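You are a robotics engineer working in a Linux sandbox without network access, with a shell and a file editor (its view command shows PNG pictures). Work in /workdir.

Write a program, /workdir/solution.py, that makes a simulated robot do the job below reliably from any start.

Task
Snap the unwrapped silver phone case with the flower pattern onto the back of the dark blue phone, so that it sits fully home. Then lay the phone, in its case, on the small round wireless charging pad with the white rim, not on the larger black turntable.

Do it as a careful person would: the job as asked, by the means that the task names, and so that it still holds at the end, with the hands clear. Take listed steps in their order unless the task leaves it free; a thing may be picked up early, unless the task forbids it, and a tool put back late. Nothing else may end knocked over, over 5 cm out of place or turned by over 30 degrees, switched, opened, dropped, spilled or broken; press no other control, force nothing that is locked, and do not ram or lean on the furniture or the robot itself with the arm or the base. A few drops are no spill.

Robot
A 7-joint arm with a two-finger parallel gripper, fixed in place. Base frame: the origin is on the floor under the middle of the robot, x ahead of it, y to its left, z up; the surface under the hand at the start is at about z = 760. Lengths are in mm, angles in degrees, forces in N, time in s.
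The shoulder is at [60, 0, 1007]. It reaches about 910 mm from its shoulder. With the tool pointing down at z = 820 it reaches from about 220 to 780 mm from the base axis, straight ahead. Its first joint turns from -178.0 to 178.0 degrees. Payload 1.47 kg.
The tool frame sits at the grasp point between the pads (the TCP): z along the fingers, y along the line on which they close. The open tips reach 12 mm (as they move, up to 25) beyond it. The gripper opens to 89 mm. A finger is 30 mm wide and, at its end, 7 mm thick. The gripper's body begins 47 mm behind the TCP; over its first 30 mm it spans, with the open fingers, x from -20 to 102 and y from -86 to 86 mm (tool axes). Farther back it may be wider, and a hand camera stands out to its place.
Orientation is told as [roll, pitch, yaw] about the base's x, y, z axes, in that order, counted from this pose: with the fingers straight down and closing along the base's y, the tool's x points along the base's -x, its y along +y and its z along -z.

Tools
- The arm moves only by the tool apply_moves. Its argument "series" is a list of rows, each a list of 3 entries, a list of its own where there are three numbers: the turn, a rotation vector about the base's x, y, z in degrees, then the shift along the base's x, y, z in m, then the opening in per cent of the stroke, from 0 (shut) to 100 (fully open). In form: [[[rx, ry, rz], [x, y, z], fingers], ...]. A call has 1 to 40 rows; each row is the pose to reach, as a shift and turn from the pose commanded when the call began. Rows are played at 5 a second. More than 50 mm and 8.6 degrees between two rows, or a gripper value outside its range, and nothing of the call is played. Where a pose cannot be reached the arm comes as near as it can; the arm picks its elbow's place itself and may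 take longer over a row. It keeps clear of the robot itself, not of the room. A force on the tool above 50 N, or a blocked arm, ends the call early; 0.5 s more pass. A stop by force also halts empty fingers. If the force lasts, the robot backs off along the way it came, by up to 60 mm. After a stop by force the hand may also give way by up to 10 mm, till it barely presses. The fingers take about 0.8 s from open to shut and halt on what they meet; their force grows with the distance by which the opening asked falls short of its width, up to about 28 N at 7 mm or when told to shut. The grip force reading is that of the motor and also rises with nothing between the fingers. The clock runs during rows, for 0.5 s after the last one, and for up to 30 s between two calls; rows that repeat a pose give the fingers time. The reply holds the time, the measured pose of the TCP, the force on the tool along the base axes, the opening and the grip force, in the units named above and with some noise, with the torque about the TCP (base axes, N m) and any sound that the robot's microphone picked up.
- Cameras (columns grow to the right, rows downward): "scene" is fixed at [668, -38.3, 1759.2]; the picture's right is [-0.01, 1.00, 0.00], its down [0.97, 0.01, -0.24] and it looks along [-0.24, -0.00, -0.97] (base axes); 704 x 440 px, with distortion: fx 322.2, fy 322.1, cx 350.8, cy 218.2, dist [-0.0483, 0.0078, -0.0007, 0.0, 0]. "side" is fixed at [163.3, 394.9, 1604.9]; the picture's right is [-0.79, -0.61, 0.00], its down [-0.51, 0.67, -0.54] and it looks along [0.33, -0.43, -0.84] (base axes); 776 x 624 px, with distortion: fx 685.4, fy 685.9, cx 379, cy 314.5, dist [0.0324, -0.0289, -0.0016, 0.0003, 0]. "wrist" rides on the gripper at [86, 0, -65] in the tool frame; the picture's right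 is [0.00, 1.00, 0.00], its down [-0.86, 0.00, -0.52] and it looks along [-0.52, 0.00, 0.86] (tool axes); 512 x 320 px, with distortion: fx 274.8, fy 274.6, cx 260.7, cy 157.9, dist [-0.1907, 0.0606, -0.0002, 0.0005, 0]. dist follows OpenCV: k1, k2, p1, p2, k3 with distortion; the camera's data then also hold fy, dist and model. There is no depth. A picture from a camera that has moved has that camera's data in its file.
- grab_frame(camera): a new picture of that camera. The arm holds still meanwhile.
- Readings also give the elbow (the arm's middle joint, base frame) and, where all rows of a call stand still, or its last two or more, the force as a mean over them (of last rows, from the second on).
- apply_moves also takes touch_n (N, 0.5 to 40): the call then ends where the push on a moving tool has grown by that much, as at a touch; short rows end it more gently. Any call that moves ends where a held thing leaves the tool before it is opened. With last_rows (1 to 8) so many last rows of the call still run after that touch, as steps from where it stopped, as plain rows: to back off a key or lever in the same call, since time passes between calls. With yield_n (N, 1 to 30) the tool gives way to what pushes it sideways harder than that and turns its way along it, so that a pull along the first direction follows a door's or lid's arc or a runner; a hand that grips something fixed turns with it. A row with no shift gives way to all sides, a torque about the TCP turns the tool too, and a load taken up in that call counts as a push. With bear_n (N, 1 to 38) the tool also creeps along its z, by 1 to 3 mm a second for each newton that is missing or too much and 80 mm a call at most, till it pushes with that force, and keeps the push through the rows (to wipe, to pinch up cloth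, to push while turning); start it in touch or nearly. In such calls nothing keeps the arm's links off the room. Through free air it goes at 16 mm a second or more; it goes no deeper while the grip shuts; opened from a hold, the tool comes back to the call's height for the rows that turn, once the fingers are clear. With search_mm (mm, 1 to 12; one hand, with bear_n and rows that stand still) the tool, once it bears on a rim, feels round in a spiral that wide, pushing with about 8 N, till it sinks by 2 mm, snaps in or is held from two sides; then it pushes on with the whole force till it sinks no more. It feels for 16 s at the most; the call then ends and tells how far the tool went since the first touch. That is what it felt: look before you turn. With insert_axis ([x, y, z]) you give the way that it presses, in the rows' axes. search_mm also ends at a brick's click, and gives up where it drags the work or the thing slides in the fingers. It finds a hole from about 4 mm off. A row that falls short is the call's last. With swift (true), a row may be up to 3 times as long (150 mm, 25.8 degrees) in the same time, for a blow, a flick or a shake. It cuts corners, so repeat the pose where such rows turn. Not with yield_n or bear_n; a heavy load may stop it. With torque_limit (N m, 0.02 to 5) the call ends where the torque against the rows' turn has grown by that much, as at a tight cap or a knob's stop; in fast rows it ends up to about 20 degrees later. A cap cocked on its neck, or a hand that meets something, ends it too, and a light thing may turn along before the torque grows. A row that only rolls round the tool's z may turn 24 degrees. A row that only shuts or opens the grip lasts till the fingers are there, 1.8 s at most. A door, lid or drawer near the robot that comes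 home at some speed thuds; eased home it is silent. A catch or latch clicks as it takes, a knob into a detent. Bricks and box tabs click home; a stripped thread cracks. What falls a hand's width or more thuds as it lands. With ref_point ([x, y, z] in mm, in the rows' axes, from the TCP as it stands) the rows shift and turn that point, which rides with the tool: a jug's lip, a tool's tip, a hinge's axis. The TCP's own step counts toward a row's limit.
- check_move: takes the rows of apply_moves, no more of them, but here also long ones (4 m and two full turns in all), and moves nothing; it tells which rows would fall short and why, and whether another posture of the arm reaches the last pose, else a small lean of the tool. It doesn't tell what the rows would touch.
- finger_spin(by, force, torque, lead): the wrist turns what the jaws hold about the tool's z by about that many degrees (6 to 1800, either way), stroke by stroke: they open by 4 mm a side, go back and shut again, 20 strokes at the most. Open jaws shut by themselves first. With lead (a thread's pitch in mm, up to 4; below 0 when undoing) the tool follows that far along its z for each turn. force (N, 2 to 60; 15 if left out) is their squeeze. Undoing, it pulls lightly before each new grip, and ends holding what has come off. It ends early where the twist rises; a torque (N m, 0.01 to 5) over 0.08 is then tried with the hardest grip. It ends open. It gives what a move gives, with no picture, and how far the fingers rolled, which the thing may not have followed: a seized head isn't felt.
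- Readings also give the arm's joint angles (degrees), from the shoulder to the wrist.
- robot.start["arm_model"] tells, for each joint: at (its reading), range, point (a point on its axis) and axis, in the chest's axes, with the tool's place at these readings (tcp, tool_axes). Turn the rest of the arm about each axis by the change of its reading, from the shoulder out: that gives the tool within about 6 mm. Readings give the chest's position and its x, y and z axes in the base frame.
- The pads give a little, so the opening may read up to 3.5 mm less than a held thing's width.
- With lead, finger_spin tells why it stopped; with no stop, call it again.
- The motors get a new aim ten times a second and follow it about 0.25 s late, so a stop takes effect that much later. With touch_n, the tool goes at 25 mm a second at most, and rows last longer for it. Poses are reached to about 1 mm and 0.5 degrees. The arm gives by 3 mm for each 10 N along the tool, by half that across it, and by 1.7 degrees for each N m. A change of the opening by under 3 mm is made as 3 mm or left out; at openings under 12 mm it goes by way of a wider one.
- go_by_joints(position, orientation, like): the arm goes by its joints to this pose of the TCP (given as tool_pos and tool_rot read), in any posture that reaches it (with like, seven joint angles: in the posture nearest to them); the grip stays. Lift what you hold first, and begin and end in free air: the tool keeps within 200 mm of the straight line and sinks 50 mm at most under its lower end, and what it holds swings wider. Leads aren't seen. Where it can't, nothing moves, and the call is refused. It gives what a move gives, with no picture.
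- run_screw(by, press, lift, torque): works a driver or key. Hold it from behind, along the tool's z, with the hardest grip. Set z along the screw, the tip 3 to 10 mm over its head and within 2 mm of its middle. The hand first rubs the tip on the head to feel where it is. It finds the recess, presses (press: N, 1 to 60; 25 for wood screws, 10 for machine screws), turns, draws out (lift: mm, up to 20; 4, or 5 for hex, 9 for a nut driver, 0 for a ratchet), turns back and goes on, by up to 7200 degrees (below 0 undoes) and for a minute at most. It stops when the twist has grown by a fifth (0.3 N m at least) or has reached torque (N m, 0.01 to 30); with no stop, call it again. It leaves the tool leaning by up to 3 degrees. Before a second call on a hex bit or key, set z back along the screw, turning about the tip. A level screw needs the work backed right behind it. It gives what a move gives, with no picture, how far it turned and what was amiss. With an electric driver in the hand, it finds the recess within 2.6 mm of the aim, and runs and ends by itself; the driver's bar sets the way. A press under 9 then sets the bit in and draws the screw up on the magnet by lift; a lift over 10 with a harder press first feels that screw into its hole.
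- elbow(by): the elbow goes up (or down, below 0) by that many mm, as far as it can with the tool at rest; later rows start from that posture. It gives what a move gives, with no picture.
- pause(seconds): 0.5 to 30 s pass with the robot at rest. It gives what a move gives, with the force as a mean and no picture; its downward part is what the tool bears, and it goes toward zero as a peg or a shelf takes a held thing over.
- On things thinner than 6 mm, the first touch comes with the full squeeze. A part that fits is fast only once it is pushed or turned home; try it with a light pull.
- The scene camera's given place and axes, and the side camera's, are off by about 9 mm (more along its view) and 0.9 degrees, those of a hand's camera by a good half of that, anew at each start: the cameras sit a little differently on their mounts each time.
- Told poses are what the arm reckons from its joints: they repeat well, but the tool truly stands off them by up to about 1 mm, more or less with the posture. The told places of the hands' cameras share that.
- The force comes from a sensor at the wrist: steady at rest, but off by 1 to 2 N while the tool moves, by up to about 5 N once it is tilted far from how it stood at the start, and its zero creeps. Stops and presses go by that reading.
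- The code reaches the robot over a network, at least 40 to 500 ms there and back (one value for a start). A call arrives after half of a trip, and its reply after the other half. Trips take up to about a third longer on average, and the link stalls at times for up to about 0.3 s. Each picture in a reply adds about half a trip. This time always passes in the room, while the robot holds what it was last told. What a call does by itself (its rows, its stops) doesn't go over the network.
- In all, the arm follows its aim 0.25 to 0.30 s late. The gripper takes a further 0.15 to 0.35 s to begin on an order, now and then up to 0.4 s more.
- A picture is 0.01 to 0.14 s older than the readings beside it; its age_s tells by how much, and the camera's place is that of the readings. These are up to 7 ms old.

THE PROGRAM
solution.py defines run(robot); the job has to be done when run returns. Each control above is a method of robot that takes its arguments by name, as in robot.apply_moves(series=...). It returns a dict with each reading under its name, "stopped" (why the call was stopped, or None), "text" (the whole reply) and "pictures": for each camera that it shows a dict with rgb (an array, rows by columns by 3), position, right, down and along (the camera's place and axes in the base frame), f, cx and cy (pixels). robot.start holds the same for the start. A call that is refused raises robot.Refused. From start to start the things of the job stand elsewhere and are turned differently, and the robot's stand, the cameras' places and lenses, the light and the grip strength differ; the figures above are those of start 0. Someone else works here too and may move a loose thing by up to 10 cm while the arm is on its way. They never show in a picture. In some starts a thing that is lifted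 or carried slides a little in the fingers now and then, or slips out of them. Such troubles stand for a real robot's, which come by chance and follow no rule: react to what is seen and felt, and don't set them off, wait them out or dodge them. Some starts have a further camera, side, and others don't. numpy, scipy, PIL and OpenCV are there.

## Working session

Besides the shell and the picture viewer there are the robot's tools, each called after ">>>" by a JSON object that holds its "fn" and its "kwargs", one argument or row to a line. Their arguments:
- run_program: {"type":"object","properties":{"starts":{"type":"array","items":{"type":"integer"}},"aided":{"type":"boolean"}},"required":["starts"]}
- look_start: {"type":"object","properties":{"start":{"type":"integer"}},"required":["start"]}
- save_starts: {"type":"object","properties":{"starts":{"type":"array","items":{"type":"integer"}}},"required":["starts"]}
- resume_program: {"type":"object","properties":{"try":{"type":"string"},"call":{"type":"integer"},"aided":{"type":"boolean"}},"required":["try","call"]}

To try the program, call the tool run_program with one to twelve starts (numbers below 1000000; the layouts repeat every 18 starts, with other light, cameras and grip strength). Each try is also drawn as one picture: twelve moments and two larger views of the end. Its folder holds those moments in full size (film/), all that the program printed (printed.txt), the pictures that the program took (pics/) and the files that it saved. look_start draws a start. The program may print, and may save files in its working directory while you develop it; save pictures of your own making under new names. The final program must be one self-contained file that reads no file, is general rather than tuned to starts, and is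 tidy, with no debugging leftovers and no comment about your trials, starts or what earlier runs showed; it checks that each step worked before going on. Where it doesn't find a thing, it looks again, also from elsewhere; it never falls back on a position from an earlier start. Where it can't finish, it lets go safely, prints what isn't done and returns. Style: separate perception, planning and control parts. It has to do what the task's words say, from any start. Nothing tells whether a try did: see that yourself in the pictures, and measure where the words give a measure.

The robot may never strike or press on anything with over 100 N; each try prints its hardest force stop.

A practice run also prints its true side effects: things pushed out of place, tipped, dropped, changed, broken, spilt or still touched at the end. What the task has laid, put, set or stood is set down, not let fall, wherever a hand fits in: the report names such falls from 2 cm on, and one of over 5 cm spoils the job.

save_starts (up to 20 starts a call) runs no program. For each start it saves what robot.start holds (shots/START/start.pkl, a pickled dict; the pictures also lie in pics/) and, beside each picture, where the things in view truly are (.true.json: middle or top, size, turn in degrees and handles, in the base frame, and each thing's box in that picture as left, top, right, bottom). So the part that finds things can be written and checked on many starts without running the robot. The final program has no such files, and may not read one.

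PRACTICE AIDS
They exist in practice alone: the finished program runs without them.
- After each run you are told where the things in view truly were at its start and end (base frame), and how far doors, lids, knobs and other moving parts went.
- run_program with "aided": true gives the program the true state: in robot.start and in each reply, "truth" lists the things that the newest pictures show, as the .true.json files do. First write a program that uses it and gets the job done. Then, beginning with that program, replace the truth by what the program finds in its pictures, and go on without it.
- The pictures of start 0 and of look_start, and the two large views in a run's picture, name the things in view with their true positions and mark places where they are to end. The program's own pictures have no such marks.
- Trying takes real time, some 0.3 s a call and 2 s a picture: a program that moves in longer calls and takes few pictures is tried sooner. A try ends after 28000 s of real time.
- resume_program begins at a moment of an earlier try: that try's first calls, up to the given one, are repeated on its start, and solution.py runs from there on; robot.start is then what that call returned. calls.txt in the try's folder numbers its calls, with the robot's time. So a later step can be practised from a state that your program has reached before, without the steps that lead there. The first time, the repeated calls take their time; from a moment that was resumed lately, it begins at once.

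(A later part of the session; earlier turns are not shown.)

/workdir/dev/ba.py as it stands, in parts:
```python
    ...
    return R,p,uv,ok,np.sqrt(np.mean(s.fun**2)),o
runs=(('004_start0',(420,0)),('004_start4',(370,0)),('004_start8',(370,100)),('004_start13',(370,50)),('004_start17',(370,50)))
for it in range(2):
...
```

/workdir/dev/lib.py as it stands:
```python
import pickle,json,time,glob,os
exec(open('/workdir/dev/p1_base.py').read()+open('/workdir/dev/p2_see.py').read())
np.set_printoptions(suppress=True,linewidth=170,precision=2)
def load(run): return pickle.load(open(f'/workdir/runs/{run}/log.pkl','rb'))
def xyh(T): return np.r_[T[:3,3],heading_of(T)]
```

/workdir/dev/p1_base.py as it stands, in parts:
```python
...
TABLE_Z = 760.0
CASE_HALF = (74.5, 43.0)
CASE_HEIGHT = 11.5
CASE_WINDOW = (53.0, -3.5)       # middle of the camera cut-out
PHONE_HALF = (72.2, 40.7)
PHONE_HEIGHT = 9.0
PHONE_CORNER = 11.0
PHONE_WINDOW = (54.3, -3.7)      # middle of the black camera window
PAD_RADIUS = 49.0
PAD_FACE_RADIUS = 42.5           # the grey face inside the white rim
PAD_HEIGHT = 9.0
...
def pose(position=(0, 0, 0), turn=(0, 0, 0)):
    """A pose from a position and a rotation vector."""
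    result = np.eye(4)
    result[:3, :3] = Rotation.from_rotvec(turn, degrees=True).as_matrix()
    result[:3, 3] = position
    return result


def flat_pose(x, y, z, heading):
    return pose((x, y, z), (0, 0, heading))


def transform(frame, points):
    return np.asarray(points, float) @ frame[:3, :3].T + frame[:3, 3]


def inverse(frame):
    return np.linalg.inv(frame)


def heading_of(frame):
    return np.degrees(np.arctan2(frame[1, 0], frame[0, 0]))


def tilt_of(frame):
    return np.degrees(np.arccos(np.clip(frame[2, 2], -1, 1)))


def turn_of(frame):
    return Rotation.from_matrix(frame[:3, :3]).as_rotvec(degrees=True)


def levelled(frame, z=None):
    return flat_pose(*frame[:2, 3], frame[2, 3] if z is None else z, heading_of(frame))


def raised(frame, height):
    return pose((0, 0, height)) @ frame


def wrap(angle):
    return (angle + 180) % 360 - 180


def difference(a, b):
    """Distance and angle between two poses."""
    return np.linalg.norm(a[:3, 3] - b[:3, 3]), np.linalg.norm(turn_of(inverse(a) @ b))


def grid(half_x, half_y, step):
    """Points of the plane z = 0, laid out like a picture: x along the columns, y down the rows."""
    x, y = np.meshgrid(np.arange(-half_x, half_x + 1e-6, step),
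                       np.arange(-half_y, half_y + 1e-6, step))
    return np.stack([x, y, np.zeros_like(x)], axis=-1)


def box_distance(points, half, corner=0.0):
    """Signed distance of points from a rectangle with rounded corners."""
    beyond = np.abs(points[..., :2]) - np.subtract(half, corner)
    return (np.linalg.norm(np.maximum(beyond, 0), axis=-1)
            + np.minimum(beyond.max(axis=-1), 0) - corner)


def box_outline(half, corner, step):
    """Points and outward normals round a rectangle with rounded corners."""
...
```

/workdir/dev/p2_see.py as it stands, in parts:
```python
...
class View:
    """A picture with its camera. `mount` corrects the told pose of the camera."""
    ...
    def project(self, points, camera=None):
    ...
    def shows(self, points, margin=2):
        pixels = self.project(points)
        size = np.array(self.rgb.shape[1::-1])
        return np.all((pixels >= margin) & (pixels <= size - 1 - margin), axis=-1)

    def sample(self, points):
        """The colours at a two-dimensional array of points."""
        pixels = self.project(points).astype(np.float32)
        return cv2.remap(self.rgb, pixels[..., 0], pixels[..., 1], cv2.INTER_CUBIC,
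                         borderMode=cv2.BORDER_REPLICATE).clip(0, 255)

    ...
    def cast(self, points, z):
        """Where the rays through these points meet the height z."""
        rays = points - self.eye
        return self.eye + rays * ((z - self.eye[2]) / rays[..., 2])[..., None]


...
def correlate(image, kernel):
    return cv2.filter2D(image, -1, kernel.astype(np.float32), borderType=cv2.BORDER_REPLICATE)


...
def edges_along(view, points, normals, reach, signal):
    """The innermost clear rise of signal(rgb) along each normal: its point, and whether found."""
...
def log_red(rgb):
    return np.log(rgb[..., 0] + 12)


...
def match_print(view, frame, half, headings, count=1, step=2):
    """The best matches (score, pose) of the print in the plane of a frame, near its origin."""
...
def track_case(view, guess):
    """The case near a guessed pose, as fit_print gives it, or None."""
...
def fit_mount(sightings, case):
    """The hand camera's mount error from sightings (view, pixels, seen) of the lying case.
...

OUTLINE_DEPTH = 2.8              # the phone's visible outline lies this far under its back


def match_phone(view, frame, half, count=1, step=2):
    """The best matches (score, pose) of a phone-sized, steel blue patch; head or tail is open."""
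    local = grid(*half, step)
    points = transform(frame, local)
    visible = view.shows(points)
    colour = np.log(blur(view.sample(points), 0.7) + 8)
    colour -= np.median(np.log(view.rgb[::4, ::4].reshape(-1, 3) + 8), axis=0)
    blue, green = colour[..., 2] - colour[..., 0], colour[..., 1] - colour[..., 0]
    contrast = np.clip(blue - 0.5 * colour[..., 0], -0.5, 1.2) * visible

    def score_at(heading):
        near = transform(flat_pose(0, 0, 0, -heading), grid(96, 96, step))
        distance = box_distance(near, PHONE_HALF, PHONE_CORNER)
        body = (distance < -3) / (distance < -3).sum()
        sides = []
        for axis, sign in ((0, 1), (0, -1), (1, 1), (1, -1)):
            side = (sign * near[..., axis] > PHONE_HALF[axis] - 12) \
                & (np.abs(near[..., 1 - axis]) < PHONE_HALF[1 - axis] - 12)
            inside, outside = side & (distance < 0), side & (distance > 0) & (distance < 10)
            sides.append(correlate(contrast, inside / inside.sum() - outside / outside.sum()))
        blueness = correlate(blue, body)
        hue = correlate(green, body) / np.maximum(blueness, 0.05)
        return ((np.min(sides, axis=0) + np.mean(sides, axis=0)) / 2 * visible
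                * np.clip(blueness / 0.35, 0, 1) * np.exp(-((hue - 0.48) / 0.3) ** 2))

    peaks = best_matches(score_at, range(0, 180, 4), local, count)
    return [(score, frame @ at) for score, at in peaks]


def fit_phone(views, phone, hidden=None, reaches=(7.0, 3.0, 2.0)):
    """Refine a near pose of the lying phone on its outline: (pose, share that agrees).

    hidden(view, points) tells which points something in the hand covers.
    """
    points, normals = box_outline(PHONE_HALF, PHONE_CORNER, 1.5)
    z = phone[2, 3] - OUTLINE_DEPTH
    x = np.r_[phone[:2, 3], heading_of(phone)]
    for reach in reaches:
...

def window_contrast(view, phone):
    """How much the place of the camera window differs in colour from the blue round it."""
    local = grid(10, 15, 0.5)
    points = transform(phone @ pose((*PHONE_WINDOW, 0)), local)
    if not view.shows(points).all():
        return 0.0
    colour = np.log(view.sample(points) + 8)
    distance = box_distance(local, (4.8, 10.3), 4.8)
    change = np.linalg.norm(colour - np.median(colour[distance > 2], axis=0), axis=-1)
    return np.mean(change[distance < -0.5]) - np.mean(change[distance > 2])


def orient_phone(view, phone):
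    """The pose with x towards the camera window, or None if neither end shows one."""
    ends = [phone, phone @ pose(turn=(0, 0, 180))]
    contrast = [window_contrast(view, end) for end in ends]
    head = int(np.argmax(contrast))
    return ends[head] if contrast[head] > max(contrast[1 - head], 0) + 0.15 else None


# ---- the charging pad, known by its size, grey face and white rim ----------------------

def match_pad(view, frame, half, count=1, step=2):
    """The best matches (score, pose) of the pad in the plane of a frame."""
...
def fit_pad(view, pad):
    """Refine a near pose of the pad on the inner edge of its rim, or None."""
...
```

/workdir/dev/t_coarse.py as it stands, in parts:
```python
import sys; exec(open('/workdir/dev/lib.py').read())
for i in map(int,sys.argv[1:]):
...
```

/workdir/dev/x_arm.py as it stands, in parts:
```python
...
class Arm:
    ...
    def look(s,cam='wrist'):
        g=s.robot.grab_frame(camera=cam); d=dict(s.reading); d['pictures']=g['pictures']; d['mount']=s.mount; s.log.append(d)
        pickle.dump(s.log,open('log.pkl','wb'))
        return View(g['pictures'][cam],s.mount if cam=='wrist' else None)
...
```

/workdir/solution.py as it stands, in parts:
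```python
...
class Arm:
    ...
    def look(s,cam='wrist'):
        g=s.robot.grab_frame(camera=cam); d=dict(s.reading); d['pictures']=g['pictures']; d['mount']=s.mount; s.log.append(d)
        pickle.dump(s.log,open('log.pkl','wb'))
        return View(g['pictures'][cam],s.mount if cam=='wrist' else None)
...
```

View /tmp/m.png

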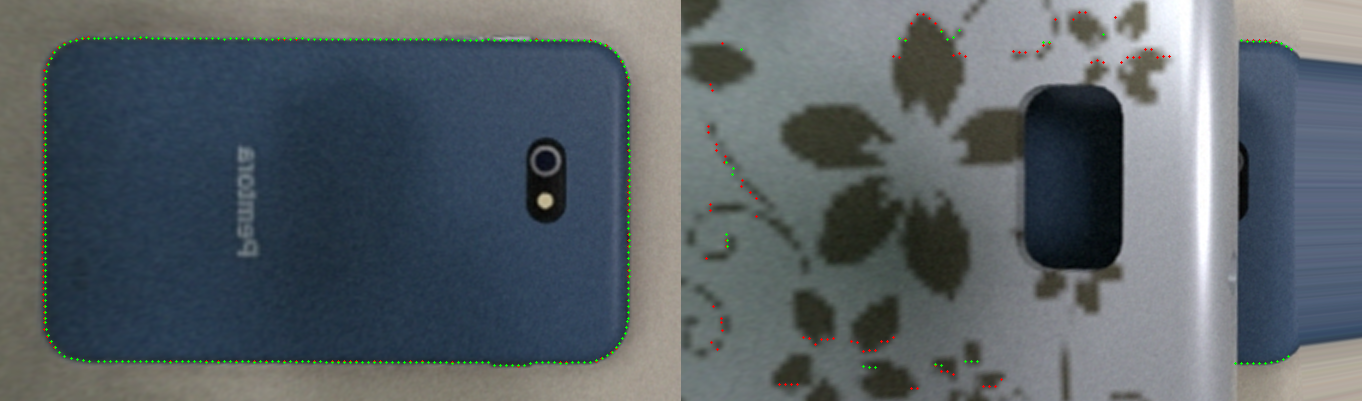

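```bash
cd /workdir; cat > /tmp/a.py <<'E'
import sys; exec(open('/workdir/dev/lib.py').read()); sys.path.insert(0,'dev'); from mont import mont
L=load('007_start0'); d=L[6]
v=View(d['pictures']['wrist'],d['mount']); F=flat_pose(374.04,202.39,769.28,168.17)
for r in ((7,),(7,3),(7,3,2),(3,),(2,)):
    p,q=fit_phone([v],F,reaches=r); print(r,xyh(p),q)
P,N=box_outline(PHONE_HALF,11,1.5); G=raised(F,-2.8)
for reach in (7,3,2):
    e,f=edges_along(v,transform(G,P),N@F[:3,:3].T,reach,log_red); d=box_distance(transform(inverse(G),e),PHONE_HALF,11)
    print(reach,[(f[N@n>0.999].sum(),np.median(d[(N@n>0.999)]).round(2)) for n in ([1,0,0],[-1,0,0],[0,1,0],[0,-1,0])])
print(v.project(transform(G,[[72,0,0],[-72,0,0]])))
E
python3 /tmp/a.py
```

```text
(7,) [374.98 201.99 769.28 168.45] 0.8068965517241379
(7, 3) [375.62 201.83 769.28 168.47] 0.8310344827586207
(7, 3, 2) [375.71 201.74 769.28 168.51] 0.8275862068965517
(3,) [374.33 202.09 769.28 168.49] 0.8206896551724138
(2,) [374.22 202.04 769.28 168.55] 0.8206896551724138
7 [(np.int64(40), np.float64(-0.0)), (np.int64(40), np.float64(1.96)), (np.int64(83), np.float64(-0.28)), (np.int64(83), np.float64(-0.56))]
3 [(np.int64(40), np.float64(-0.0)), (np.int64(40), np.float64(1.8)), (np.int64(83), np.float64(-0.12)), (np.int64(83), np.float64(-0.48))]
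2 [(np.int64(40), np.float64(0.0)), (np.int64(40), np.float64(1.52)), (np.int64(83), np.float64(-0.16)), (np.int64(83), np.float64(-0.56))]
[[245.87  30.52]
 [250.07 254.32]]
```

```bash
cd /workdir; cat > /tmp/a.py <<'E'
import sys; exec(open('/workdir/dev/lib.py').read())
D={'004_start0':([5.41,-2.56,10.25,0.45,0.45,-0.17],(374,202),78,771.4),'004_start4':([0.35,-1.06,9.15,-0.04,0.53,-0.16],(617,224),-120,770.9),'004_start8':([-4.22,-1.6,0.18,-0.36,0.24,-0.33],(536,96),81,771.25),'004_start13':([-0.32,3.75,-5.24,0.19,-0.24,0.06],(311,400),-164,771.5),'004_start17':([1.54,-7.3,-3.96,-0.29,0.1,0.2],(578,234),179,771.9)}
P,N=box_outline(PHONE_HALF,11,1.5); data=[]
for r,(run,(d,c,y,z)) in enumerate(D.items()):
    L=load(run); V=[View(L[k]['pictures']['wrist'],pose(d[:3],d[3:])) for k in (7,8,9,10)]
    p,q=fit_phone(V,flat_pose(*c,z-2.5,y+90)); G=raised(p,-2.8)
    for v in V:
        n=N@G[:3,:3].T; e,f=edges_along(v,transform(G,P),n,4,log_red); e=v.cast(e,p[2,3]); ray=e-v.eye
        s=(ray*n).sum(1)/-ray[:,2]; data.append((r,p,e[f],s[f]))
K=np.array([-1,-.6,-.3,0,.3,.6,1,1.5])
def res(x):
    return np.concatenate([box_distance(transform(inverse(p@flat_pose(x[10+3*r],x[11+3*r],0,x[12+3*r])),e),(x[0],40.7),x[1])-np.interp(s,K,x[2:10]) for r,p,e,s in data])
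f=least_squares(res,np.r_[72.2,11,-2.8*K,np.zeros(15)],loss='cauchy',f_scale=0.3)
print(f.x[:2],f.x[2:10],f.x[10:].reshape(5,3),np.percentile(abs(f.fun),[50,90,99]))
S=np.concatenate([d[3] for d in data]); print(np.histogram(S,K)[0])
E
python3 /tmp/a.py
```

```text
[72.38 10.78] [-4.61 -0.39  1.59 -0.6  -1.25 -2.08 -2.79 -4.35] [[-0.23  0.14  0.12]
 [ 0.1  -0.16  0.05]
 [-0.13 -0.05  0.04]
 [-0.08 -0.12  0.01]
 [-0.   -0.16 -0.03]] [0.14 0.39 0.69]
[   0  166 1567 1031  599 2088  344]
```

```bash
cd /workdir; python3 - <<'E'
s=open('dev/p2_see.py').read()
old=s[s.index("OUTLINE_DEPTH = 2.8"):s.index("def match_phone")]
s=s.replace(old,"")
old=s[s.index("def fit_phone("):s.index("def window_contrast")]
new='''def outline_shift(view, points, normals):
    """How far out the rounded edge appears in the plane of the back, and how surely it does."""
    rays = points - view.eye
    slope = (rays * normals).sum(axis=-1) / -rays[:, 2]
    return -0.5 - slope * np.where(slope > 0, 2.5, 6.0), 1 / (1 + 2 * slope ** 2)


def fit_phone(view, phone, reaches=(7.0, 3.0, 2.5), cover=None):
    """Refine a near pose of the lying phone on its outline: (pose, share that agrees).

    `cover` is the pose of a case that hides most of it; the heading is then hardly changed.
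    """
    points, normals = box_outline(PHONE_HALF, PHONE_CORNER, 1.0)
    z, x = phone[2, 3], np.r_[phone[:2, 3], heading_of(phone)]
    for reach in reaches:
        frame = flat_pose(*x[:2], z, x[2])
        at, out = transform(frame, points), normals @ frame[:3, :3].T
        shift, weight = outline_shift(view, at, out)
        at = at + shift[:, None] * out
        edges, found = edges_along(view, at, out, reach, log_red)
        clear = np.ones(len(at), bool)
        for end in (at - reach * out, at + reach * out):
            clear &= view.shows(end) & (True if cover is None else ~covered(view, cover, end))
        found &= clear
        if found.sum() < 40:
            return phone, 0.0

        def gaps(v):
            local = transform(inverse(flat_pose(*v[:2], z, v[2])), edges[found])
            return box_distance(local, PHONE_HALF, PHONE_CORNER) - shift[found]

        def misfit(v):
            turned = wrap(v[2] - heading_of(phone)) * (0 if cover is None else 0.5)
            return np.r_[gaps(v) * weight[found], turned]

        x = least_squares(misfit, x, loss="cauchy", f_scale=reach / 6).x
    agreeing = np.abs(gaps(x) * weight[found]) < 0.8
    return flat_pose(*x[:2], z, x[2]), agreeing.sum() / clear.sum()


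def covered(view, case, points):
    """Which points the case, or the fingers at its sides, hide from the camera."""
    hidden = np.zeros(len(points), bool)
    for depth in (3.0, CASE_HEIGHT):
        local = transform(inverse(case), view.cast(points, case[2, 3] - depth))
        hidden |= (box_distance(local, CASE_HALF, 10) < 0.7) | (local[:, 0] < 30)
    return hidden


'''
s=s.replace(old,new)
s=s.replace("# ---- the charging pad, known",'''def phone_in_case(view, case):
    """Whether the phone's flash shows at its place in the case's cut-out."""
    local = grid(7, 7, 0.25)
    red = log_red(view.sample(transform(case @ pose((*PHONE_FLASH, -CASE_BACK)), local)))
    radius = np.hypot(local[..., 0], local[..., 1])
    spot, ring = radius < 1.5, (radius > 2.8) & (radius < 4.2)
    contrast = correlate(red, spot / spot.sum() - ring / ring.sum())
    best = np.unravel_index(np.where(radius < 3, contrast, -1).argmax(), radius.shape)
    TRACE("flash", local[best], contrast[best])
    return contrast[best] > 0.3 and radius[best] < 2


# ---- the charging pad, known''')
open('dev/p2_see.py','w').write(s)
s=open('dev/p1_base.py').read()
s=s.replace("PHONE_HALF = (72.2, 40.7)","PHONE_HALF = (72.4, 40.7)")
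s=s.replace("PAD_RADIUS =","PHONE_FLASH = (54.3, 1.2)\nPAD_RADIUS =",1).replace("CASE_WINDOW =","CASE_BACK = 2.0                  # thickness of the case's back\nCASE_WINDOW =",1)
open('dev/p1_base.py','w').write(s)
E
cat > dev/p3_plan.py <<'E'
# ======================================================================================
# Planning
# ======================================================================================

SHOULDER = np.array([60.0, 0.0, 1007.0])
WRIST_REACH = 632.0              # shoulder to wrist, with the elbow still a little bent
TOOL_TO_WRIST = (-76.0, 0.0, -247.0)
OPEN_TIPS, SHUT_TIPS = 12.5, 25.0    # how far the fingertips reach beyond the TCP
FINGER_HALF_WIDTH = 15.0
TIP_CLEARANCE = 2.0              # fingertips over the table in a grip
CARRY_HEIGHT = 17.0              # underside of a carried thing over the table
WORK_AREA = ((520.0, 150.0), (440, 560))     # middle and half size of where things are sought


def bearing_of(frame):
    """Direction from the shoulder to a pose."""
    return np.degrees(np.arctan2(frame[1, 3] - SHOULDER[1], frame[0, 3] - SHOULDER[0]))


def twist_of(frame):
    """Heading of a pose, counted from straight away from the shoulder."""
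    return wrap(heading_of(frame) - bearing_of(frame))


def facing_out(frame, twist=0.0):
    """A level pose at the same place that heads away from the shoulder."""
    return flat_pose(*frame[:3, 3], bearing_of(frame) + twist)


def outer_end(frame):
    """The pose or its half turn, whichever heads more away from the shoulder."""
    return frame if abs(twist_of(frame)) <= 90 else frame @ pose(turn=(0, 0, 180))


def tool_over(frame, height, lean=0.0, ahead=0.0):
    """The tool pointing down on a frame, its camera on the +x side, the fingers leaning to +x."""
    return frame @ pose((ahead, 0, height), (0, -lean, 0)) @ pose(turn=(180, 0, 0))


def grip_pose(frame, lean=0.0):
    """The tool with its open fingers down along the sides of the case, about its middle."""
    sin, cos = np.sin(np.radians(lean)), np.cos(np.radians(lean))
    lowest = OPEN_TIPS * cos + FINGER_HALF_WIDTH * sin
    return tool_over(frame, lowest + TIP_CLEARANCE - CASE_HEIGHT, lean, ahead=lean / 5)


def calibration_poses(case):
    """Views of the case that differ in distance, heading and lean, as the mount fit needs."""
    return [tool_over(facing_out(case, twist), height, lean, ahead)
            for twist, height, lean, ahead in ((0, 120, 0, 20), (-80, 70, 0, 0), (-60, 60, 30, -10),
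                                               (0, 55, 0, 0), (60, 60, 30, -10), (80, 70, 0, 0))]


def survey_poses():
    """Poses from which the hand camera looks straight down on the parts of the work area."""
    return [tool_over(flat_pose(*SHOULDER[:2], TABLE_Z, bearing), 260, 30, distance)
            for bearing, distance in ((-20, 420), (25, 420), (60, 450), (30, 660), (-5, 660))]


def peeking_pose(phone, case_in_hand, camera_in_hand):
    """The tool pose at which the camera sees the phone's head end past the held case."""
    tool = raised(phone, CASE_HEIGHT + 30) @ inverse(case_in_hand)
    eye = transform(inverse(phone), (tool @ camera_in_hand)[:3, 3])
    past_case = eye[0] + (CASE_HALF[0] - eye[0]) * eye[2] / (eye[2] - 35)
    return phone @ pose((PHONE_HALF[0] - 13 - past_case, 0, 0)) @ inverse(phone) @ tool


def lean_to_reach(goal):
    """The least lean of the tool with which it can lay the case at a goal that faces out."""
    for lean in range(0, 40, 2):
        wrist = transform(grip_pose(goal, lean), TOOL_TO_WRIST)
        if np.linalg.norm(wrist - SHOULDER) < WRIST_REACH:
            return lean
    return 40


def gap_between(case, phone):
    """The distance between the outlines of the case and the phone, seen from above."""
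    rim = transform(levelled(case), box_outline(CASE_HALF, 10, 4)[0])
    return box_distance(transform(inverse(phone), rim), PHONE_HALF, PHONE_CORNER).min()


def clear_of(place, phone, gap=35):
    """The place, shifted away from the phone until the fingers have room between the two."""
    away = np.r_[place[:2, 3] - phone[:2, 3], 0]
    while gap_between(place, phone) < gap:
        place = pose(5 * away / np.linalg.norm(away)) @ place
    return place


def path_rows(start, goal, wrist_angle, step):
    """Turns and shifts from start to goal, going round the way that the wrist joint allows."""
    swing = wrap(heading_of(goal) - heading_of(start))
    if abs(swing) > 20:
        twist = wrap(twist_of(start) + wrist_angle) - wrist_angle
        swing = twist_of(goal) - twist + wrap(bearing_of(goal) - bearing_of(start))
    rest = turn_of(pose(turn=(0, 0, -swing)) @ goal @ inverse(start))
    shift = goal[:3, 3] - start[:3, 3]
    count = int(np.ceil(max(1, np.linalg.norm(shift) / step,
                            (abs(swing) + np.linalg.norm(rest)) / 8)))
    return [(turn_of(pose(turn=(0, 0, swing * part)) @ pose(turn=rest * part)), shift * part)
            for part in np.arange(1, count + 1) / count]


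E
cat > dev/p4_act.py <<'E'
# ======================================================================================
# Control
# ======================================================================================

OPEN, SHUT = 100.0, 0.0
TOOL_AT_ZERO = np.diag([-1.0, 1.0, -1.0])
MOST_ROWS = 22


class Setback(Exception):
    """A step did not work out. The job goes on from a fresh look."""


class Arm:
    """Moves the tool to poses and keeps the newest readings."""

    def __init__(self, robot):
        self.robot = robot
        self.reading = robot.start
        self.fingers = OPEN
        self.snaps = 0

    @property
    def tool(self):
        turn = Rotation.from_euler("xyz", self.reading["tool_rot"], degrees=True)
        result = pose(self.reading["tool_pos"])
        result[:3, :3] = turn.as_matrix() @ TOOL_AT_ZERO
        return result

    @property
    def opening(self):
        return self.reading["grip_width"]

    def _series(self, rows):
        return [[turn.tolist(), (shift / 1000).tolist(), self.fingers] for turn, shift in rows]

    def _rows_to(self, goal, step):
        return path_rows(self.tool, goal, self.reading["joint angles"][6], step)

    def _play(self, rows, **options):
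        self.reading = self.robot.apply_moves(series=self._series(rows), **options)
        self.snaps += sum("snap" in line for line in self.reading["text"].splitlines()
                          if line.startswith("heard"))
        TRACE_MOVE(self, options)
        return self.reading["stopped"]

    def stay(self, seconds, **options):
        return self._play([(np.zeros(3), np.zeros(3))] * round(5 * seconds), **options)

    def reaches(self, goal):
        verdict = self.robot.check_move(series=self._series(self._rows_to(goal, 45)[-40:]))
        TRACE("check", verdict["text"])
        return "fall short" not in verdict["text"]

    def go(self, goal, step=40):
        """Move through free air, as near to the goal as the arm gets."""
        for _ in range(4):
            rows = self._rows_to(goal, step)
            stopped = self._play(rows[:MOST_ROWS])
            if stopped and "short" not in stopped:
                raise Setback(f"the move was stopped: {stopped}")
            if len(rows) <= MOST_ROWS:
                return

    def settle(self, goal, step=40):
        """Move to a pose that has to be met closely."""
        self.go(goal, step)
        for _ in range(3):
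            miss = (goal[:3, 3] - self.tool[:3, 3]) * (1, 1, 0.3)
            if np.linalg.norm(miss) < 0.5 and difference(goal, self.tool)[1] < 0.35:
                return
            self.go(pose(0.75 * miss) @ self.tool
                    @ pose(turn=0.75 * turn_of(inverse(self.tool) @ goal)))
        distance, angle = difference(goal, self.tool)
        if distance > 3 or angle > 2:
            raise Setback("the arm cannot reach the pose")

    def feel(self, goal, force, step=3):
        """Move slowly until the tool meets something. Tells whether it did."""
        return bool(self._play(self._rows_to(goal, step)[:40], touch_n=force))

    def rise_to(self, z, step=15):
        if self.tool[2, 3] < z - 2:
            self.go(raised(self.tool, z - self.tool[2, 3]), step)

    def set_fingers(self, fingers):
        if fingers != self.fingers:
            self.fingers = fingers
            self.stay(1.2 if self.opening < 80 else 0.6)

    def unfold_to(self, goal):
        """Go to a pose by the joints, ending with the elbow up and the wrist in mid range."""
        self.rise_to(TABLE_Z + 250, step=40)
        turn = Rotation.from_matrix(goal[:3, :3] @ TOOL_AT_ZERO).as_euler("xyz", degrees=True)
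        try:
            self.reading = self.robot.go_by_joints(
                position=goal[:3, 3].tolist(), orientation=turn.tolist(),
                like=[float(bearing_of(goal)), -15, 0, 130, 0, 65, 0])
        except self.robot.Refused:
            self.go(goal)


class Eyes:
    """Takes pictures, and moves the arm to where it sees the things well."""

    def __init__(self, robot, arm):
        self.robot, self.arm = robot, arm
        self.fixed = [name for name in ("scene", "side") if name in robot.start["pictures"]]
        self.mount = None
        self.table = TABLE_Z

    def view(self, camera="wrist"):
        picture = self.robot.grab_frame(camera=camera)["pictures"][camera]
        TRACE_VIEW(self, camera, picture)
        return View(picture, self.mount if camera == "wrist" else None)

    def spot(self, thing, view):
        """Rough poses of a thing in one picture, the likeliest first."""
        middle, half = WORK_AREA
        plane = pose((*middle, self.table + 10))
        if thing == "case":
            matches, least = match_print(view, plane, half, range(0, 360, 6), 2), 0.52
        elif thing == "phone":
            matches, least = match_phone(view, plane, half, 2), 0.3
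        else:
            matches, least = match_pad(view, plane, half, 2), 0.28
        TRACE("spot", thing, [(round(s, 2), xyh(f)) for s, f in matches])
        return [frame for score, frame in matches if score > least]

    def search(self, thing, last=None):
        """Rough poses of a thing: where it last was, then what each camera shows from each side."""
        if last is not None:
            yield last
        for camera in self.fixed:
            yield from self.spot(thing, self.view(camera))
        for tool in survey_poses():
            self.travel(tool)
            for camera in self.fixed + ["wrist"]:
                yield from self.spot(thing, self.view(camera))
        raise Setback(f"the {thing} is not to be seen")

    def travel(self, tool):
        """Take the empty, open hand to a pose, clear of the things on the table."""
        self.arm.rise_to(self.table + 65)
        self.arm.set_fingers(OPEN)
        self.arm.go(tool)

    def calibrate(self):
        """Find the hand camera's mount error from several views of the case. Gives the case."""
        for rough in self.search("case"):
            self.arm.unfold_to(tool_over(facing_out(rough), 240))
            found = track_case(self.view(), rough)
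            if found:
                break
        case, sightings = levelled(found[0]), []
        for tool in calibration_poses(levelled(case, TABLE_Z + CASE_HEIGHT)):
            self.arm.go(tool)
            view = self.view()
            found = track_case(view, case)
            if not found:
                raise Setback("lost sight of the case while calibrating the hand camera")
            sightings.append((view, *found[1:]))
        mount, case, misfit = fit_mount(sightings, case)
        TRACE("mount", full(mount), xyh(case), misfit)
        if misfit > 0.45 or abs(case[2, 3] - CASE_HEIGHT - TABLE_Z) > 10:
            raise Setback("the views of the case disagree")
        self.mount, self.table = mount, case[2, 3] - CASE_HEIGHT
        return case

    def find_case(self, last):
        """The case's pose from close by, and whether the phone shows in it."""
        for case in self.search("case", last):
            for _ in range(3):
                end = levelled(case) if abs(twist_of(case)) < 120 else outer_end(levelled(case))
                self.travel(tool_over(end, 60))
                view = self.view()
                found = track_case(view, case)
                if not found:
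                    break
                moved, case = difference(found[0], case), found[0]
                if moved[0] < 15 and moved[1] < 15:
                    TRACE("case", full(case))
                    return case, phone_in_case(view, case)

    def find_phone(self, last):
        """The bare phone's pose from close by."""
        for phone in self.search("phone", last):
            phone = levelled(phone, self.table + PHONE_HEIGHT)
            for twist in (0, 50, -50):
                self.travel(tool_over(outer_end(phone @ pose(turn=(0, 0, twist))), 95))
                view = self.view()
                score, phone = match_phone(view, phone, (150, 150))[0]
                if score < 0.15:
                    break
                phone, agreement = fit_phone(view, phone)
                oriented = orient_phone(view, phone)
                TRACE("phone", score, xyh(phone), agreement, oriented is not None)
                if agreement > 0.75 and oriented is not None:
                    return oriented

    def find_pad(self, last):
        """The pose of the pad's top from close by."""
        for pad in self.search("pad", last):
            pad = levelled(pad, self.table + PAD_HEIGHT)
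            self.travel(tool_over(facing_out(pad), 130, 28, -70))
            view = self.view()
            score, pad = match_pad(view, pad, (150, 150))[0]
            pad = fit_pad(view, pad) if score > 0.25 else None
            TRACE("pad", score, None if pad is None else xyh(pad))
            if pad is not None:
                return facing_out(pad)


class Hand:
    """Grips, carries and lays down the case, with or without the phone in it."""

    def __init__(self, arm, eyes):
        self.arm, self.eyes = arm, eyes
        self.held = None             # pose of the held case in the tool frame

    @property
    def case(self):
        return self.arm.tool @ self.held

    def tool_for(self, case):
        return case @ inverse(self.held)

    def check_hold(self):
        """See how the case sits in the fingers now. Gives the picture."""
        view = self.eyes.view()
        found = track_case(view, self.case) if self.arm.opening > 80 else None
        if found:
            held = inverse(self.arm.tool) @ found[0]
            TRACE("held", full(held @ pose(turn=(180, 0, 0))), self.arm.opening, self.arm.reading["ft_force"])
            if difference(held, self.held)[0] < 12 and difference(held, self.held)[1] < 15:
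                self.held = held
                return view
        raise Setback("the case has slipped out of the fingers")

    def pick(self, case, lean=0.0, reverse=False):
        """Grip the case by its long sides. With `reverse`, the camera is at its tail end."""
        end = pose(turn=(0, 0, 180 * reverse))
        self.eyes.travel(raised(grip_pose(case @ end, lean), 55))
        for _ in range(4):
            self.arm.settle(pose(case[:3, 2] * 20) @ grip_pose(case @ end, lean), step=20)
            found = track_case(self.eyes.view(), case)
            if not found or difference(found[0], case)[0] > 25:
                raise Setback("the case is no longer under the hand")
            seen = found[0] if tilt_of(found[0]) > 2 else levelled(found[0])
            moved, case = difference(seen, case), seen
            TRACE("hover", full(found[0]), moved)
            if moved[0] < 0.7 and moved[1] < 1:
                break
        grip = grip_pose(case @ end, lean)
        self.arm.feel(grip, 5)
        TRACE("down", full(inverse(grip) @ self.arm.tool))
        if difference(self.arm.tool, grip)[0] > 3:
            raise Setback("the fingers do not get down beside the case")
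        self.held = inverse(self.arm.tool) @ case
        self.arm.set_fingers(SHUT)

    def lift(self, height):
        """Raise the held case, level, until its underside is so high over the table."""
        z = self.eyes.table + CASE_HEIGHT + height
        self.arm.go(raised(self.arm.tool, max(z - self.case[2, 3], 5)), step=8)
        return self.check_hold()

    def carry(self, goal):
        """Take the held case to a pose, low over the table."""
        self.arm.go(self.tool_for(goal), step=25)
        return self.check_hold()

    def lower(self, goal, force=4):
        """Lower the held case onto what is under the goal. Gives how far above it it stopped."""
        self.arm.feel(self.tool_for(raised(goal, -4)), force)
        return self.case[2, 3] - goal[2, 3]

    def release(self):
        """Open and draw the fingers up. Gives where the case was left."""
        case, self.held = self.case, None
        self.arm.set_fingers(OPEN)
        self.arm.go(raised(self.arm.tool, 20), step=7)
        return case

    def set_down(self):
        """Lower the held case onto whatever is under it and let go."""
        self.lower(levelled(self.case, self.eyes.table + CASE_HEIGHT))
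        return self.release()

    def press(self, case, ahead, force):
        """Push on the case's back with the shut fingertips."""
        above = tool_over(case, SHUT_TIPS + 10, ahead=ahead)
        self.arm.go(above)
        self.arm.set_fingers(SHUT)
        if not self.arm.feel(raised(above, -15), 3):
            raise Setback("the case is not under the fingertips")
        self.arm.stay(2.4, bear_n=force)
        self.arm.stay(1.2, bear_n=2)
        self.arm.go(above, step=8)


class Job:
    """Looks at the case, does the step that is due, and so on until nothing is left."""

    def __init__(self, robot):
        self.robot = robot
        self.arm = Arm(robot)
        self.eyes = Eyes(robot, self.arm)
        self.hand = Hand(self.arm, self.eyes)
        self.case = self.phone = self.pad = None     # where each was last seen or left
        self.free_place = None                       # where the case has lain on the bare table
        self.snapped = False

    def step(self):
        """Do the next step. Tells whether the job is done."""
        if self.eyes.mount is None:
            self.case = self.free_place = self.eyes.calibrate()
        self.case, phone_inside = self.eyes.find_case(self.case)
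        height = self.case[2, 3] - CASE_HEIGHT - self.eyes.table
        lies_flat = tilt_of(self.case) < 2 and height < 2.8
        self.snapped &= phone_inside
        if self.snapped and self.lies_on_pad(height):
            return True
        if self.snapped:
            self.lay_on_pad()
        elif phone_inside and lies_flat:
            self.press_home()
        elif lies_flat:
            self.put_case_on_phone()
        else:
            self.hand.pick(self.case, reverse=abs(twist_of(self.case)) > 120)
            self.hand.lift(CARRY_HEIGHT + 5)
            self.put_case_aside()
        return False

    def lies_on_pad(self, height):
        return (self.pad is not None and tilt_of(self.case) < 2 and abs(height - PAD_HEIGHT) < 3
                and np.linalg.norm(self.case[:2, 3] - self.pad[:2, 3]) < 8)

    def put_case_aside(self):
        place = self.free_place if self.phone is None else clear_of(self.free_place, self.phone)
        self.hand.carry(raised(place, CARRY_HEIGHT + 5))
        self.case = self.hand.set_down()

    def put_case_on_phone(self):
        hand, arm = self.hand, self.arm
        self.phone = self.eyes.find_phone(self.phone)
        hand.pick(self.case)
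        self.free_place = levelled(hand.case)
        view = hand.lift(CARRY_HEIGHT)
        camera_in_hand = inverse(arm.tool) @ view.camera
        arm.go(hand.tool_for(raised(self.phone, CASE_HEIGHT + CARRY_HEIGHT - PHONE_HEIGHT)), step=25)
        for _ in range(3):
            arm.go(peeking_pose(self.phone, hand.held, camera_in_hand), step=15)
            view = hand.check_hold()
            phone, agreement = fit_phone(view, self.phone, (4.0, 2.5, 2.0), cover=hand.case)
            TRACE("peek", full(inverse(self.phone) @ phone), agreement)
            if agreement < 0.7:
                break
            self.phone = phone
            seat = raised(phone, CASE_BACK + 1.2)
            arm.settle(hand.tool_for(raised(seat, 13)), step=15)
            hand.check_hold()
            arm.settle(hand.tool_for(raised(seat, 12)))
            short = hand.lower(seat, force=6)
            TRACE("lowered", short)
            if short < 2:
                self.case = hand.release()
                return
            hand.lift(CARRY_HEIGHT)
        print("The case does not meet the phone where it was; laying it aside to look again.")
        self.put_case_aside()

    def press_home(self):
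        snaps, before = self.arm.snaps, self.case[2, 3]
        for ahead, force in ((0, 33), (-45, 33), (32, 33)):
            end = outer_end(levelled(self.case))
            self.hand.press(end, ahead, force)
            self.case, _ = self.eyes.find_case(self.case)
            TRACE("pressed", self.arm.snaps - snaps, before - self.case[2, 3])
        self.snapped = self.arm.snaps > snaps or before - self.case[2, 3] > 0.6

    def lay_on_pad(self):
        hand = self.hand
        self.pad = self.eyes.find_pad(self.pad)
        goal = raised(self.pad, CASE_HEIGHT)
        lean = lean_to_reach(goal)
        reverse = abs(twist_of(self.case)) > 90
        end = pose(turn=(0, 0, 180 * reverse))
        before_pad = raised(goal, CARRY_HEIGHT - PAD_HEIGHT) @ pose((-230, 0, 0))
        self.eyes.travel(raised(tool_over(before_pad, 0), 70))
        upright = not self.arm.reaches(grip_pose(self.case @ end, lean))
        TRACE("lean", lean, upright)
        hand.pick(self.case, 0 if upright else lean, reverse)
        if not phone_in_case(hand.lift(CARRY_HEIGHT), hand.case):
            self.snapped = False
            raise Setback("the phone does not come up with the case")
        hand.carry(flat_pose(*before_pad[:3, 3], heading_of(hand.case)))
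        hand.carry(before_pad @ end)
        if upright:
            self.case = hand.set_down()
            return
        hand.carry(raised(goal, CARRY_HEIGHT - PAD_HEIGHT) @ end)
        self.arm.settle(hand.tool_for(raised(goal, 7) @ end))
        short = hand.lower(goal @ end)
        TRACE("laid", short)
        self.case = hand.release()

    def let_go(self):
        """Leave whatever is held lying, and take the open hand up."""
        if self.hand.held is not None:
            if self.arm.opening > 80:
                self.case = self.hand.set_down()
            else:
                self.case, self.hand.held = self.hand.case, None
        self.arm.rise_to(self.eyes.table + 65)
        self.arm.set_fingers(OPEN)


def run(robot):
    job = Job(robot)
    done = False
    for _ in range(24):
        try:
            job.let_go()
            done = job.step()
        except (Setback, robot.Refused) as trouble:
            print(f"Setback: {trouble}.")
        if done:
            break
    job.let_go()
    job.arm.go(raised(job.arm.tool, 60) @ pose((-60, 0, 0)))
    if done:
        print("Done: the case is snapped on and the phone lies on the charging pad.")
    elif job.snapped:
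        print("Not done: the case is snapped on, but the phone is not on the charging pad.")
    else:
        print("Not done: the case is not snapped on, and the phone is not on the charging pad.")
E
cat > dev/trace.py <<'E'


import pickle
np.set_printoptions(suppress=True,linewidth=200,precision=2)
def xyh(T): return np.r_[T[:3,3],heading_of(T)]
def full(T): return np.r_[T[:3,3],turn_of(T)]
_LOG=[]
def TRACE(*a):
    with open('trace.txt','a') as f: print(*[round(float(x),2) if isinstance(x,(float,np.floating)) else x for x in a],file=f)
def TRACE_MOVE(arm,opt):
    l=arm.reading
    extra=[x[:110] for x in l['text'].split('\n') if not x.startswith(('clock','tool_','ft_','grip_','joint','elbow','chest','mean f'))]
    TRACE('  mv',l['clock'],l['tool_pos'],l['tool_rot'],'F',l['ft_force'],'g',l['grip_width'],opt or '',extra or '','J',[round(j) for j in l['joint angles']])
def TRACE_VIEW(eyes,camera,picture):
    _LOG.append(dict(camera=camera,picture=picture,mount=eyes.mount,tool=eyes.arm.tool,table=eyes.table))
    TRACE('  pic',len(_LOG)-1,camera); pickle.dump(_LOG,open('log.pkl','wb'))
E
cat > dev/build.sh <<'E'
cd /workdir; cat dev/p1_base.py dev/p2_see.py dev/p3_plan.py dev/p4_act.py dev/trace.py $1 > solution.py; python3 -c "import ast;ast.parse(open('solution.py').read())"
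E
sh dev/build.sh
```

```text
(no output)
```

>>> {"fn": "run_program", "kwargs": {
  "starts": [0,2]
}}

```text
start 0: the program ran to its end; ended at 1314 s after 595 calls; force stops 0; side effects: none; picture: runs/008_start0/film.png
truly, at the start (base frame, mm): phone middle [374.0, 202.0, 765.0], turned 78.0 degrees; charging pad top [850.0, 30.0, 769.0], turned -90.0 degrees; spray pump middle [575.0, -385.0, 891.0], slid to -0.0 (shut 0.0, open 6.0); silver flower phone case middle [420.0, 0.0, 766.0], turned -90.0 degrees; screen cleaner spray middle [575.0, -385.0, 819.0], turned -90.0 degrees; microfibre cloth middle [594.0, -202.0, 761.0], its own corners [[518.0, -136.0, 761.0], [529.0, -274.0, 761.0], [666.0, -267.0, 761.0], [655.0, -130.0, 761.0]], 100% lying open; printer 7 key middle [716.0, -308.0, 813.0], slid to -0.0 (shut 0.0, open 2.0); printer 8 key middle [716.0, -336.0, 813.0], slid to -0.0 (shut 0.0, open 2.0); printer 9 key middle [716.0, -364.0, 813.0], slid to -0.0 (shut 0.0, open 2.0); printer 4 key middle [741.0, -308.0, 813.0], slid to -0.0 (shut 0.0, open 2.0); printer print key middle [716.0, -392.0, 813.0], slid to -0.0 (shut 0.0, open 2.0); printer 5 key middle [741.0, -336.0, 813.0], slid to -0.0 (shut 0.0, open 2.0); turntable power key middle [732.0, -145.0, 776.0], slid to -0.0 (shut 0.0, open 2.0)
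truly, at the end (base frame, mm): phone middle [374.0, 202.0, 765.0], turned 78.0 degrees; charging pad top [850.0, 30.0, 769.0], turned -90.0 degrees; turntable platter middle [810.0, -145.0, 796.0], turned to -0.0 degrees (shut 0.0, open 360.0); display turntable middle [810.0, -145.0, 775.0], turned -90.0 degrees; microfibre cloth middle [594.0, -202.0, 761.0], its own corners [[518.0, -136.0, 761.0], [529.0, -274.0, 761.0], [666.0, -267.0, 761.0], [655.0, -130.0, 761.0]], 100% lying open; wireless charging pad middle [850.0, 30.0, 764.0], turned -90.0 degrees; printer 7 key middle [716.0, -308.0, 813.0], slid to -0.0 (shut 0.0, open 2.0); printer 4 key middle [741.0, -308.0, 813.0], slid to -0.0 (shut 0.0, open 2.0); printer 1 key middle [766.0, -308.0, 813.0], slid to -0.0 (shut 0.0, open 2.0); printer 8 key middle [716.0, -336.0, 813.0], slid to -0.0 (shut 0.0, open 2.0); printer 5 key middle [741.0, -336.0, 813.0], slid to -0.0 (shut 0.0, open 2.0); spray pump middle [575.0, -385.0, 891.0], slid to -0.0 (shut 0.0, open 6.0); wireless charging pad plug middle [1004.0, 30.0, 880.0], turned -90.0 degrees; display turntable plug middle [1004.0, -145.0, 880.0], turned -90.0 degrees; printer 2 key middle [766.0, -336.0, 813.0], slid to -0.0 (shut 0.0, open 2.0); printer 9 key middle [716.0, -364.0, 813.0], slid to -0.0 (shut 0.0, open 2.0)
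truly, parts that move: spray pump slides from 0 (shut) to 6 (open) mm: -0 at the start, -0 to -0 on the way, -0 at the end; printer 7 key slides from 0 (shut) to 2 (open) mm: -0 at the start, -0 to -0 on the way, -0 at the end; printer 8 key slides from 0 (shut) to 2 (open) mm: -0 at the start, -0 to -0 on the way, -0 at the end; printer 9 key slides from 0 (shut) to 2 (open) mm: -0 at the start, -0 to -0 on the way, -0 at the end; printer 4 key slides from 0 (shut) to 2 (open) mm: -0 at the start, -0 to -0 on the way, -0 at the end; printer print key slides from 0 (shut) to 2 (open) mm: -0 at the start, -0 to -0 on the way, -0 at the end; printer 5 key slides from 0 (shut) to 2 (open) mm: -0 at the start, -0 to -0 on the way, -0 at the end; turntable power key slides from 0 (shut) to 2 (open) mm: -0 at the start, -0 to -0 on the way, -0 at the end
The case does not meet the phone where it was; laying it aside to look again.
The case does not meet the phone where it was; laying it aside to look again.
The case does not meet the phone where it was; laying it aside to look again.
The case does not meet the phone where it was; laying it aside to look again.
The case does not meet the phone where it was; laying it aside to look again.
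The case does not meet the phone where it was; laying it aside to look again.
The case does not meet the phone where it was; laying it aside to look again.
The case does not meet the phone where it was; laying it aside to look again.
The case does not meet the phone where it was; laying it aside to look again.
The case does not meet the phone where it was; laying it aside to look again.
The case does not meet the phone where it was; laying it aside to look again.
Setback: the phone is not to be seen.
Setback: the phone is not to be seen.
Setback: the phone is not to be seen.
Setback: the phone is not to be seen.
Setback: the phone is not to be seen.
Setback: the phone is not to be seen.
Setback: the phone is not to be seen.
Setback: the phone is not to be seen.
Setback: the phone is not to be seen.
Setback: the phone is not to be seen.
Setback: the phone is not to be seen.
Setback: the phone is not to be seen.
Not done: the case is not snapped on, and the phone is not on the charging pad.

start 2: the program ran to its end; ended at 1681 s after 647 calls; force stops 0; side effects: none; picture: runs/008_start2/film.png
truly, at the start (base frame, mm): phone middle [620.0, 64.0, 765.0], turned 29.0 degrees; charging pad top [850.0, 80.0, 769.0], turned -90.0 degrees; spray pump middle [575.0, -335.0, 891.0], slid to -0.0 (shut 0.0, open 6.0); screen cleaner spray middle [575.0, -335.0, 819.0], turned -90.0 degrees; microfibre cloth middle [594.0, -152.0, 761.0], its own corners [[518.0, -86.0, 761.0], [529.0, -223.0, 761.0], [666.0, -217.0, 761.0], [655.0, -80.0, 761.0]], 100% lying open; silver flower phone case middle [420.0, 50.0, 766.0], turned -90.0 degrees; printer 7 key middle [716.0, -258.0, 813.0], slid to -0.0 (shut 0.0, open 2.0); printer 8 key middle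 [716.0, -286.0, 813.0], slid to -0.0 (shut 0.0, open 2.0); printer 9 key middle [716.0, -314.0, 813.0], slid to -0.0 (shut 0.0, open 2.0); printer print key middle [716.0, -342.0, 813.0], slid to -0.0 (shut 0.0, open 2.0); printer 4 key middle [741.0, -258.0, 813.0], slid to -0.0 (shut 0.0, open 2.0); printer 5 key middle [741.0, -286.0, 813.0], slid to -0.0 (shut 0.0, open 2.0); printer 6 key middle [741.0, -314.0, 813.0], slid to -0.0 (shut 0.0, open 2.0); printer 0 key middle [741.0, -342.0, 813.0], slid to -0.0 (shut 0.0, open 2.0); printer 1 key middle [766.0, -258.0, 813.0], slid to -0.0 (shut 0.0, open 2.0); printer 2 key middle [766.0, -286.0, 813.0], slid to -0.0 (shut 0.0, open 2.0)
truly, at the end (base frame, mm): phone middle [620.0, 64.0, 765.0], turned 29.0 degrees; charging pad top [850.0, 80.0, 769.0], turned -90.0 degrees; turntable platter middle [810.0, -95.0, 796.0], turned to -0.0 degrees (shut 0.0, open 360.0); silver flower phone case middle [620.0, 64.0, 767.0], turned 28.0 degrees; display turntable middle [810.0, -95.0, 775.0], turned -90.0 degrees; microfibre cloth middle [594.0, -152.0, 761.0], its own corners [[518.0, -86.0, 761.0], [529.0, -223.0, 761.0], [666.0, -217.0, 761.0], [655.0, -80.0, 761.0]], 100% lying open; printer 7 key middle [716.0, -258.0, 813.0], slid to -0.0 (shut 0.0, open 2.0); printer 4 key middle [741.0, -258.0, 813.0], slid to -0.0 (shut 0.0, open 2.0); printer 1 key middle [766.0, -258.0, 813.0], slid to -0.0 (shut 0.0, open 2.0); printer 8 key middle [716.0, -286.0, 813.0], slid to -0.0 (shut 0.0, open 2.0); spray pump middle [575.0, -335.0, 891.0], slid to -0.0 (shut 0.0, open 6.0); volume up key middle [636.0, 121.0, 764.0], slid to -0.0 (shut 0.0, open 1.0); printer 5 key middle [741.0, -286.0, 813.0], slid to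 -0.0 (shut 0.0, open 2.0); printer 2 key middle [766.0, -286.0, 813.0], slid to -0.0 (shut 0.0, open 2.0); printer 9 key middle [716.0, -314.0, 813.0], slid to -0.0 (shut 0.0, open 2.0); printer 6 key middle [741.0, -314.0, 813.0], slid to -0.0 (shut 0.0, open 2.0)
truly, parts that move: spray pump slides from 0 (shut) to 6 (open) mm: -0 at the start, -0 to -0 on the way, -0 at the end; printer 7 key slides from 0 (shut) to 2 (open) mm: -0 at the start, -0 to -0 on the way, -0 at the end; printer 8 key slides from 0 (shut) to 2 (open) mm: -0 at the start, -0 to -0 on the way, -0 at the end; printer 9 key slides from 0 (shut) to 2 (open) mm: -0 at the start, -0 to -0 on the way, -0 at the end; printer print key slides from 0 (shut) to 2 (open) mm: -0 at the start, -0 to -0 on the way, -0 at the end; printer 4 key slides from 0 (shut) to 2 (open) mm: -0 at the start, -0 to -0 on the way, -0 at the end; printer 5 key slides from 0 (shut) to 2 (open) mm: -0 at the start, -0 to -0 on the way, -0 at the end; printer 6 key slides from 0 (shut) to 2 (open) mm: -0 at the start, -0 to -0 on the way, -0 at the end
Setback: the move was stopped: stopped in row 15: the held thing left the tool; the commanded pose is now the measured one.
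Setback: the phone is not to be seen.
Setback: the phone is not to be seen.
Setback: the phone is not to be seen.
Setback: the phone is not to be seen.
Setback: the phone is not to be seen.
Setback: the phone is not to be seen.
Setback: the phone is not to be seen.
Setback: the phone is not to be seen.
Setback: the phone is not to be seen.
Setback: the phone is not to be seen.
Setback: the phone is not to be seen.
Setback: the phone is not to be seen.
Setback: the phone is not to be seen.
Setback: the phone is not to be seen.
Setback: the phone is not to be seen.
Setback: the phone is not to be seen.
Setback: the phone is not to be seen.
Setback: the phone is not to be seen.
Setback: the phone is not to be seen.
Setback: the phone is not to be seen.
Setback: the phone is not to be seen.
Not done: the case is not snapped on, and the phone is not on the charging pad.
```

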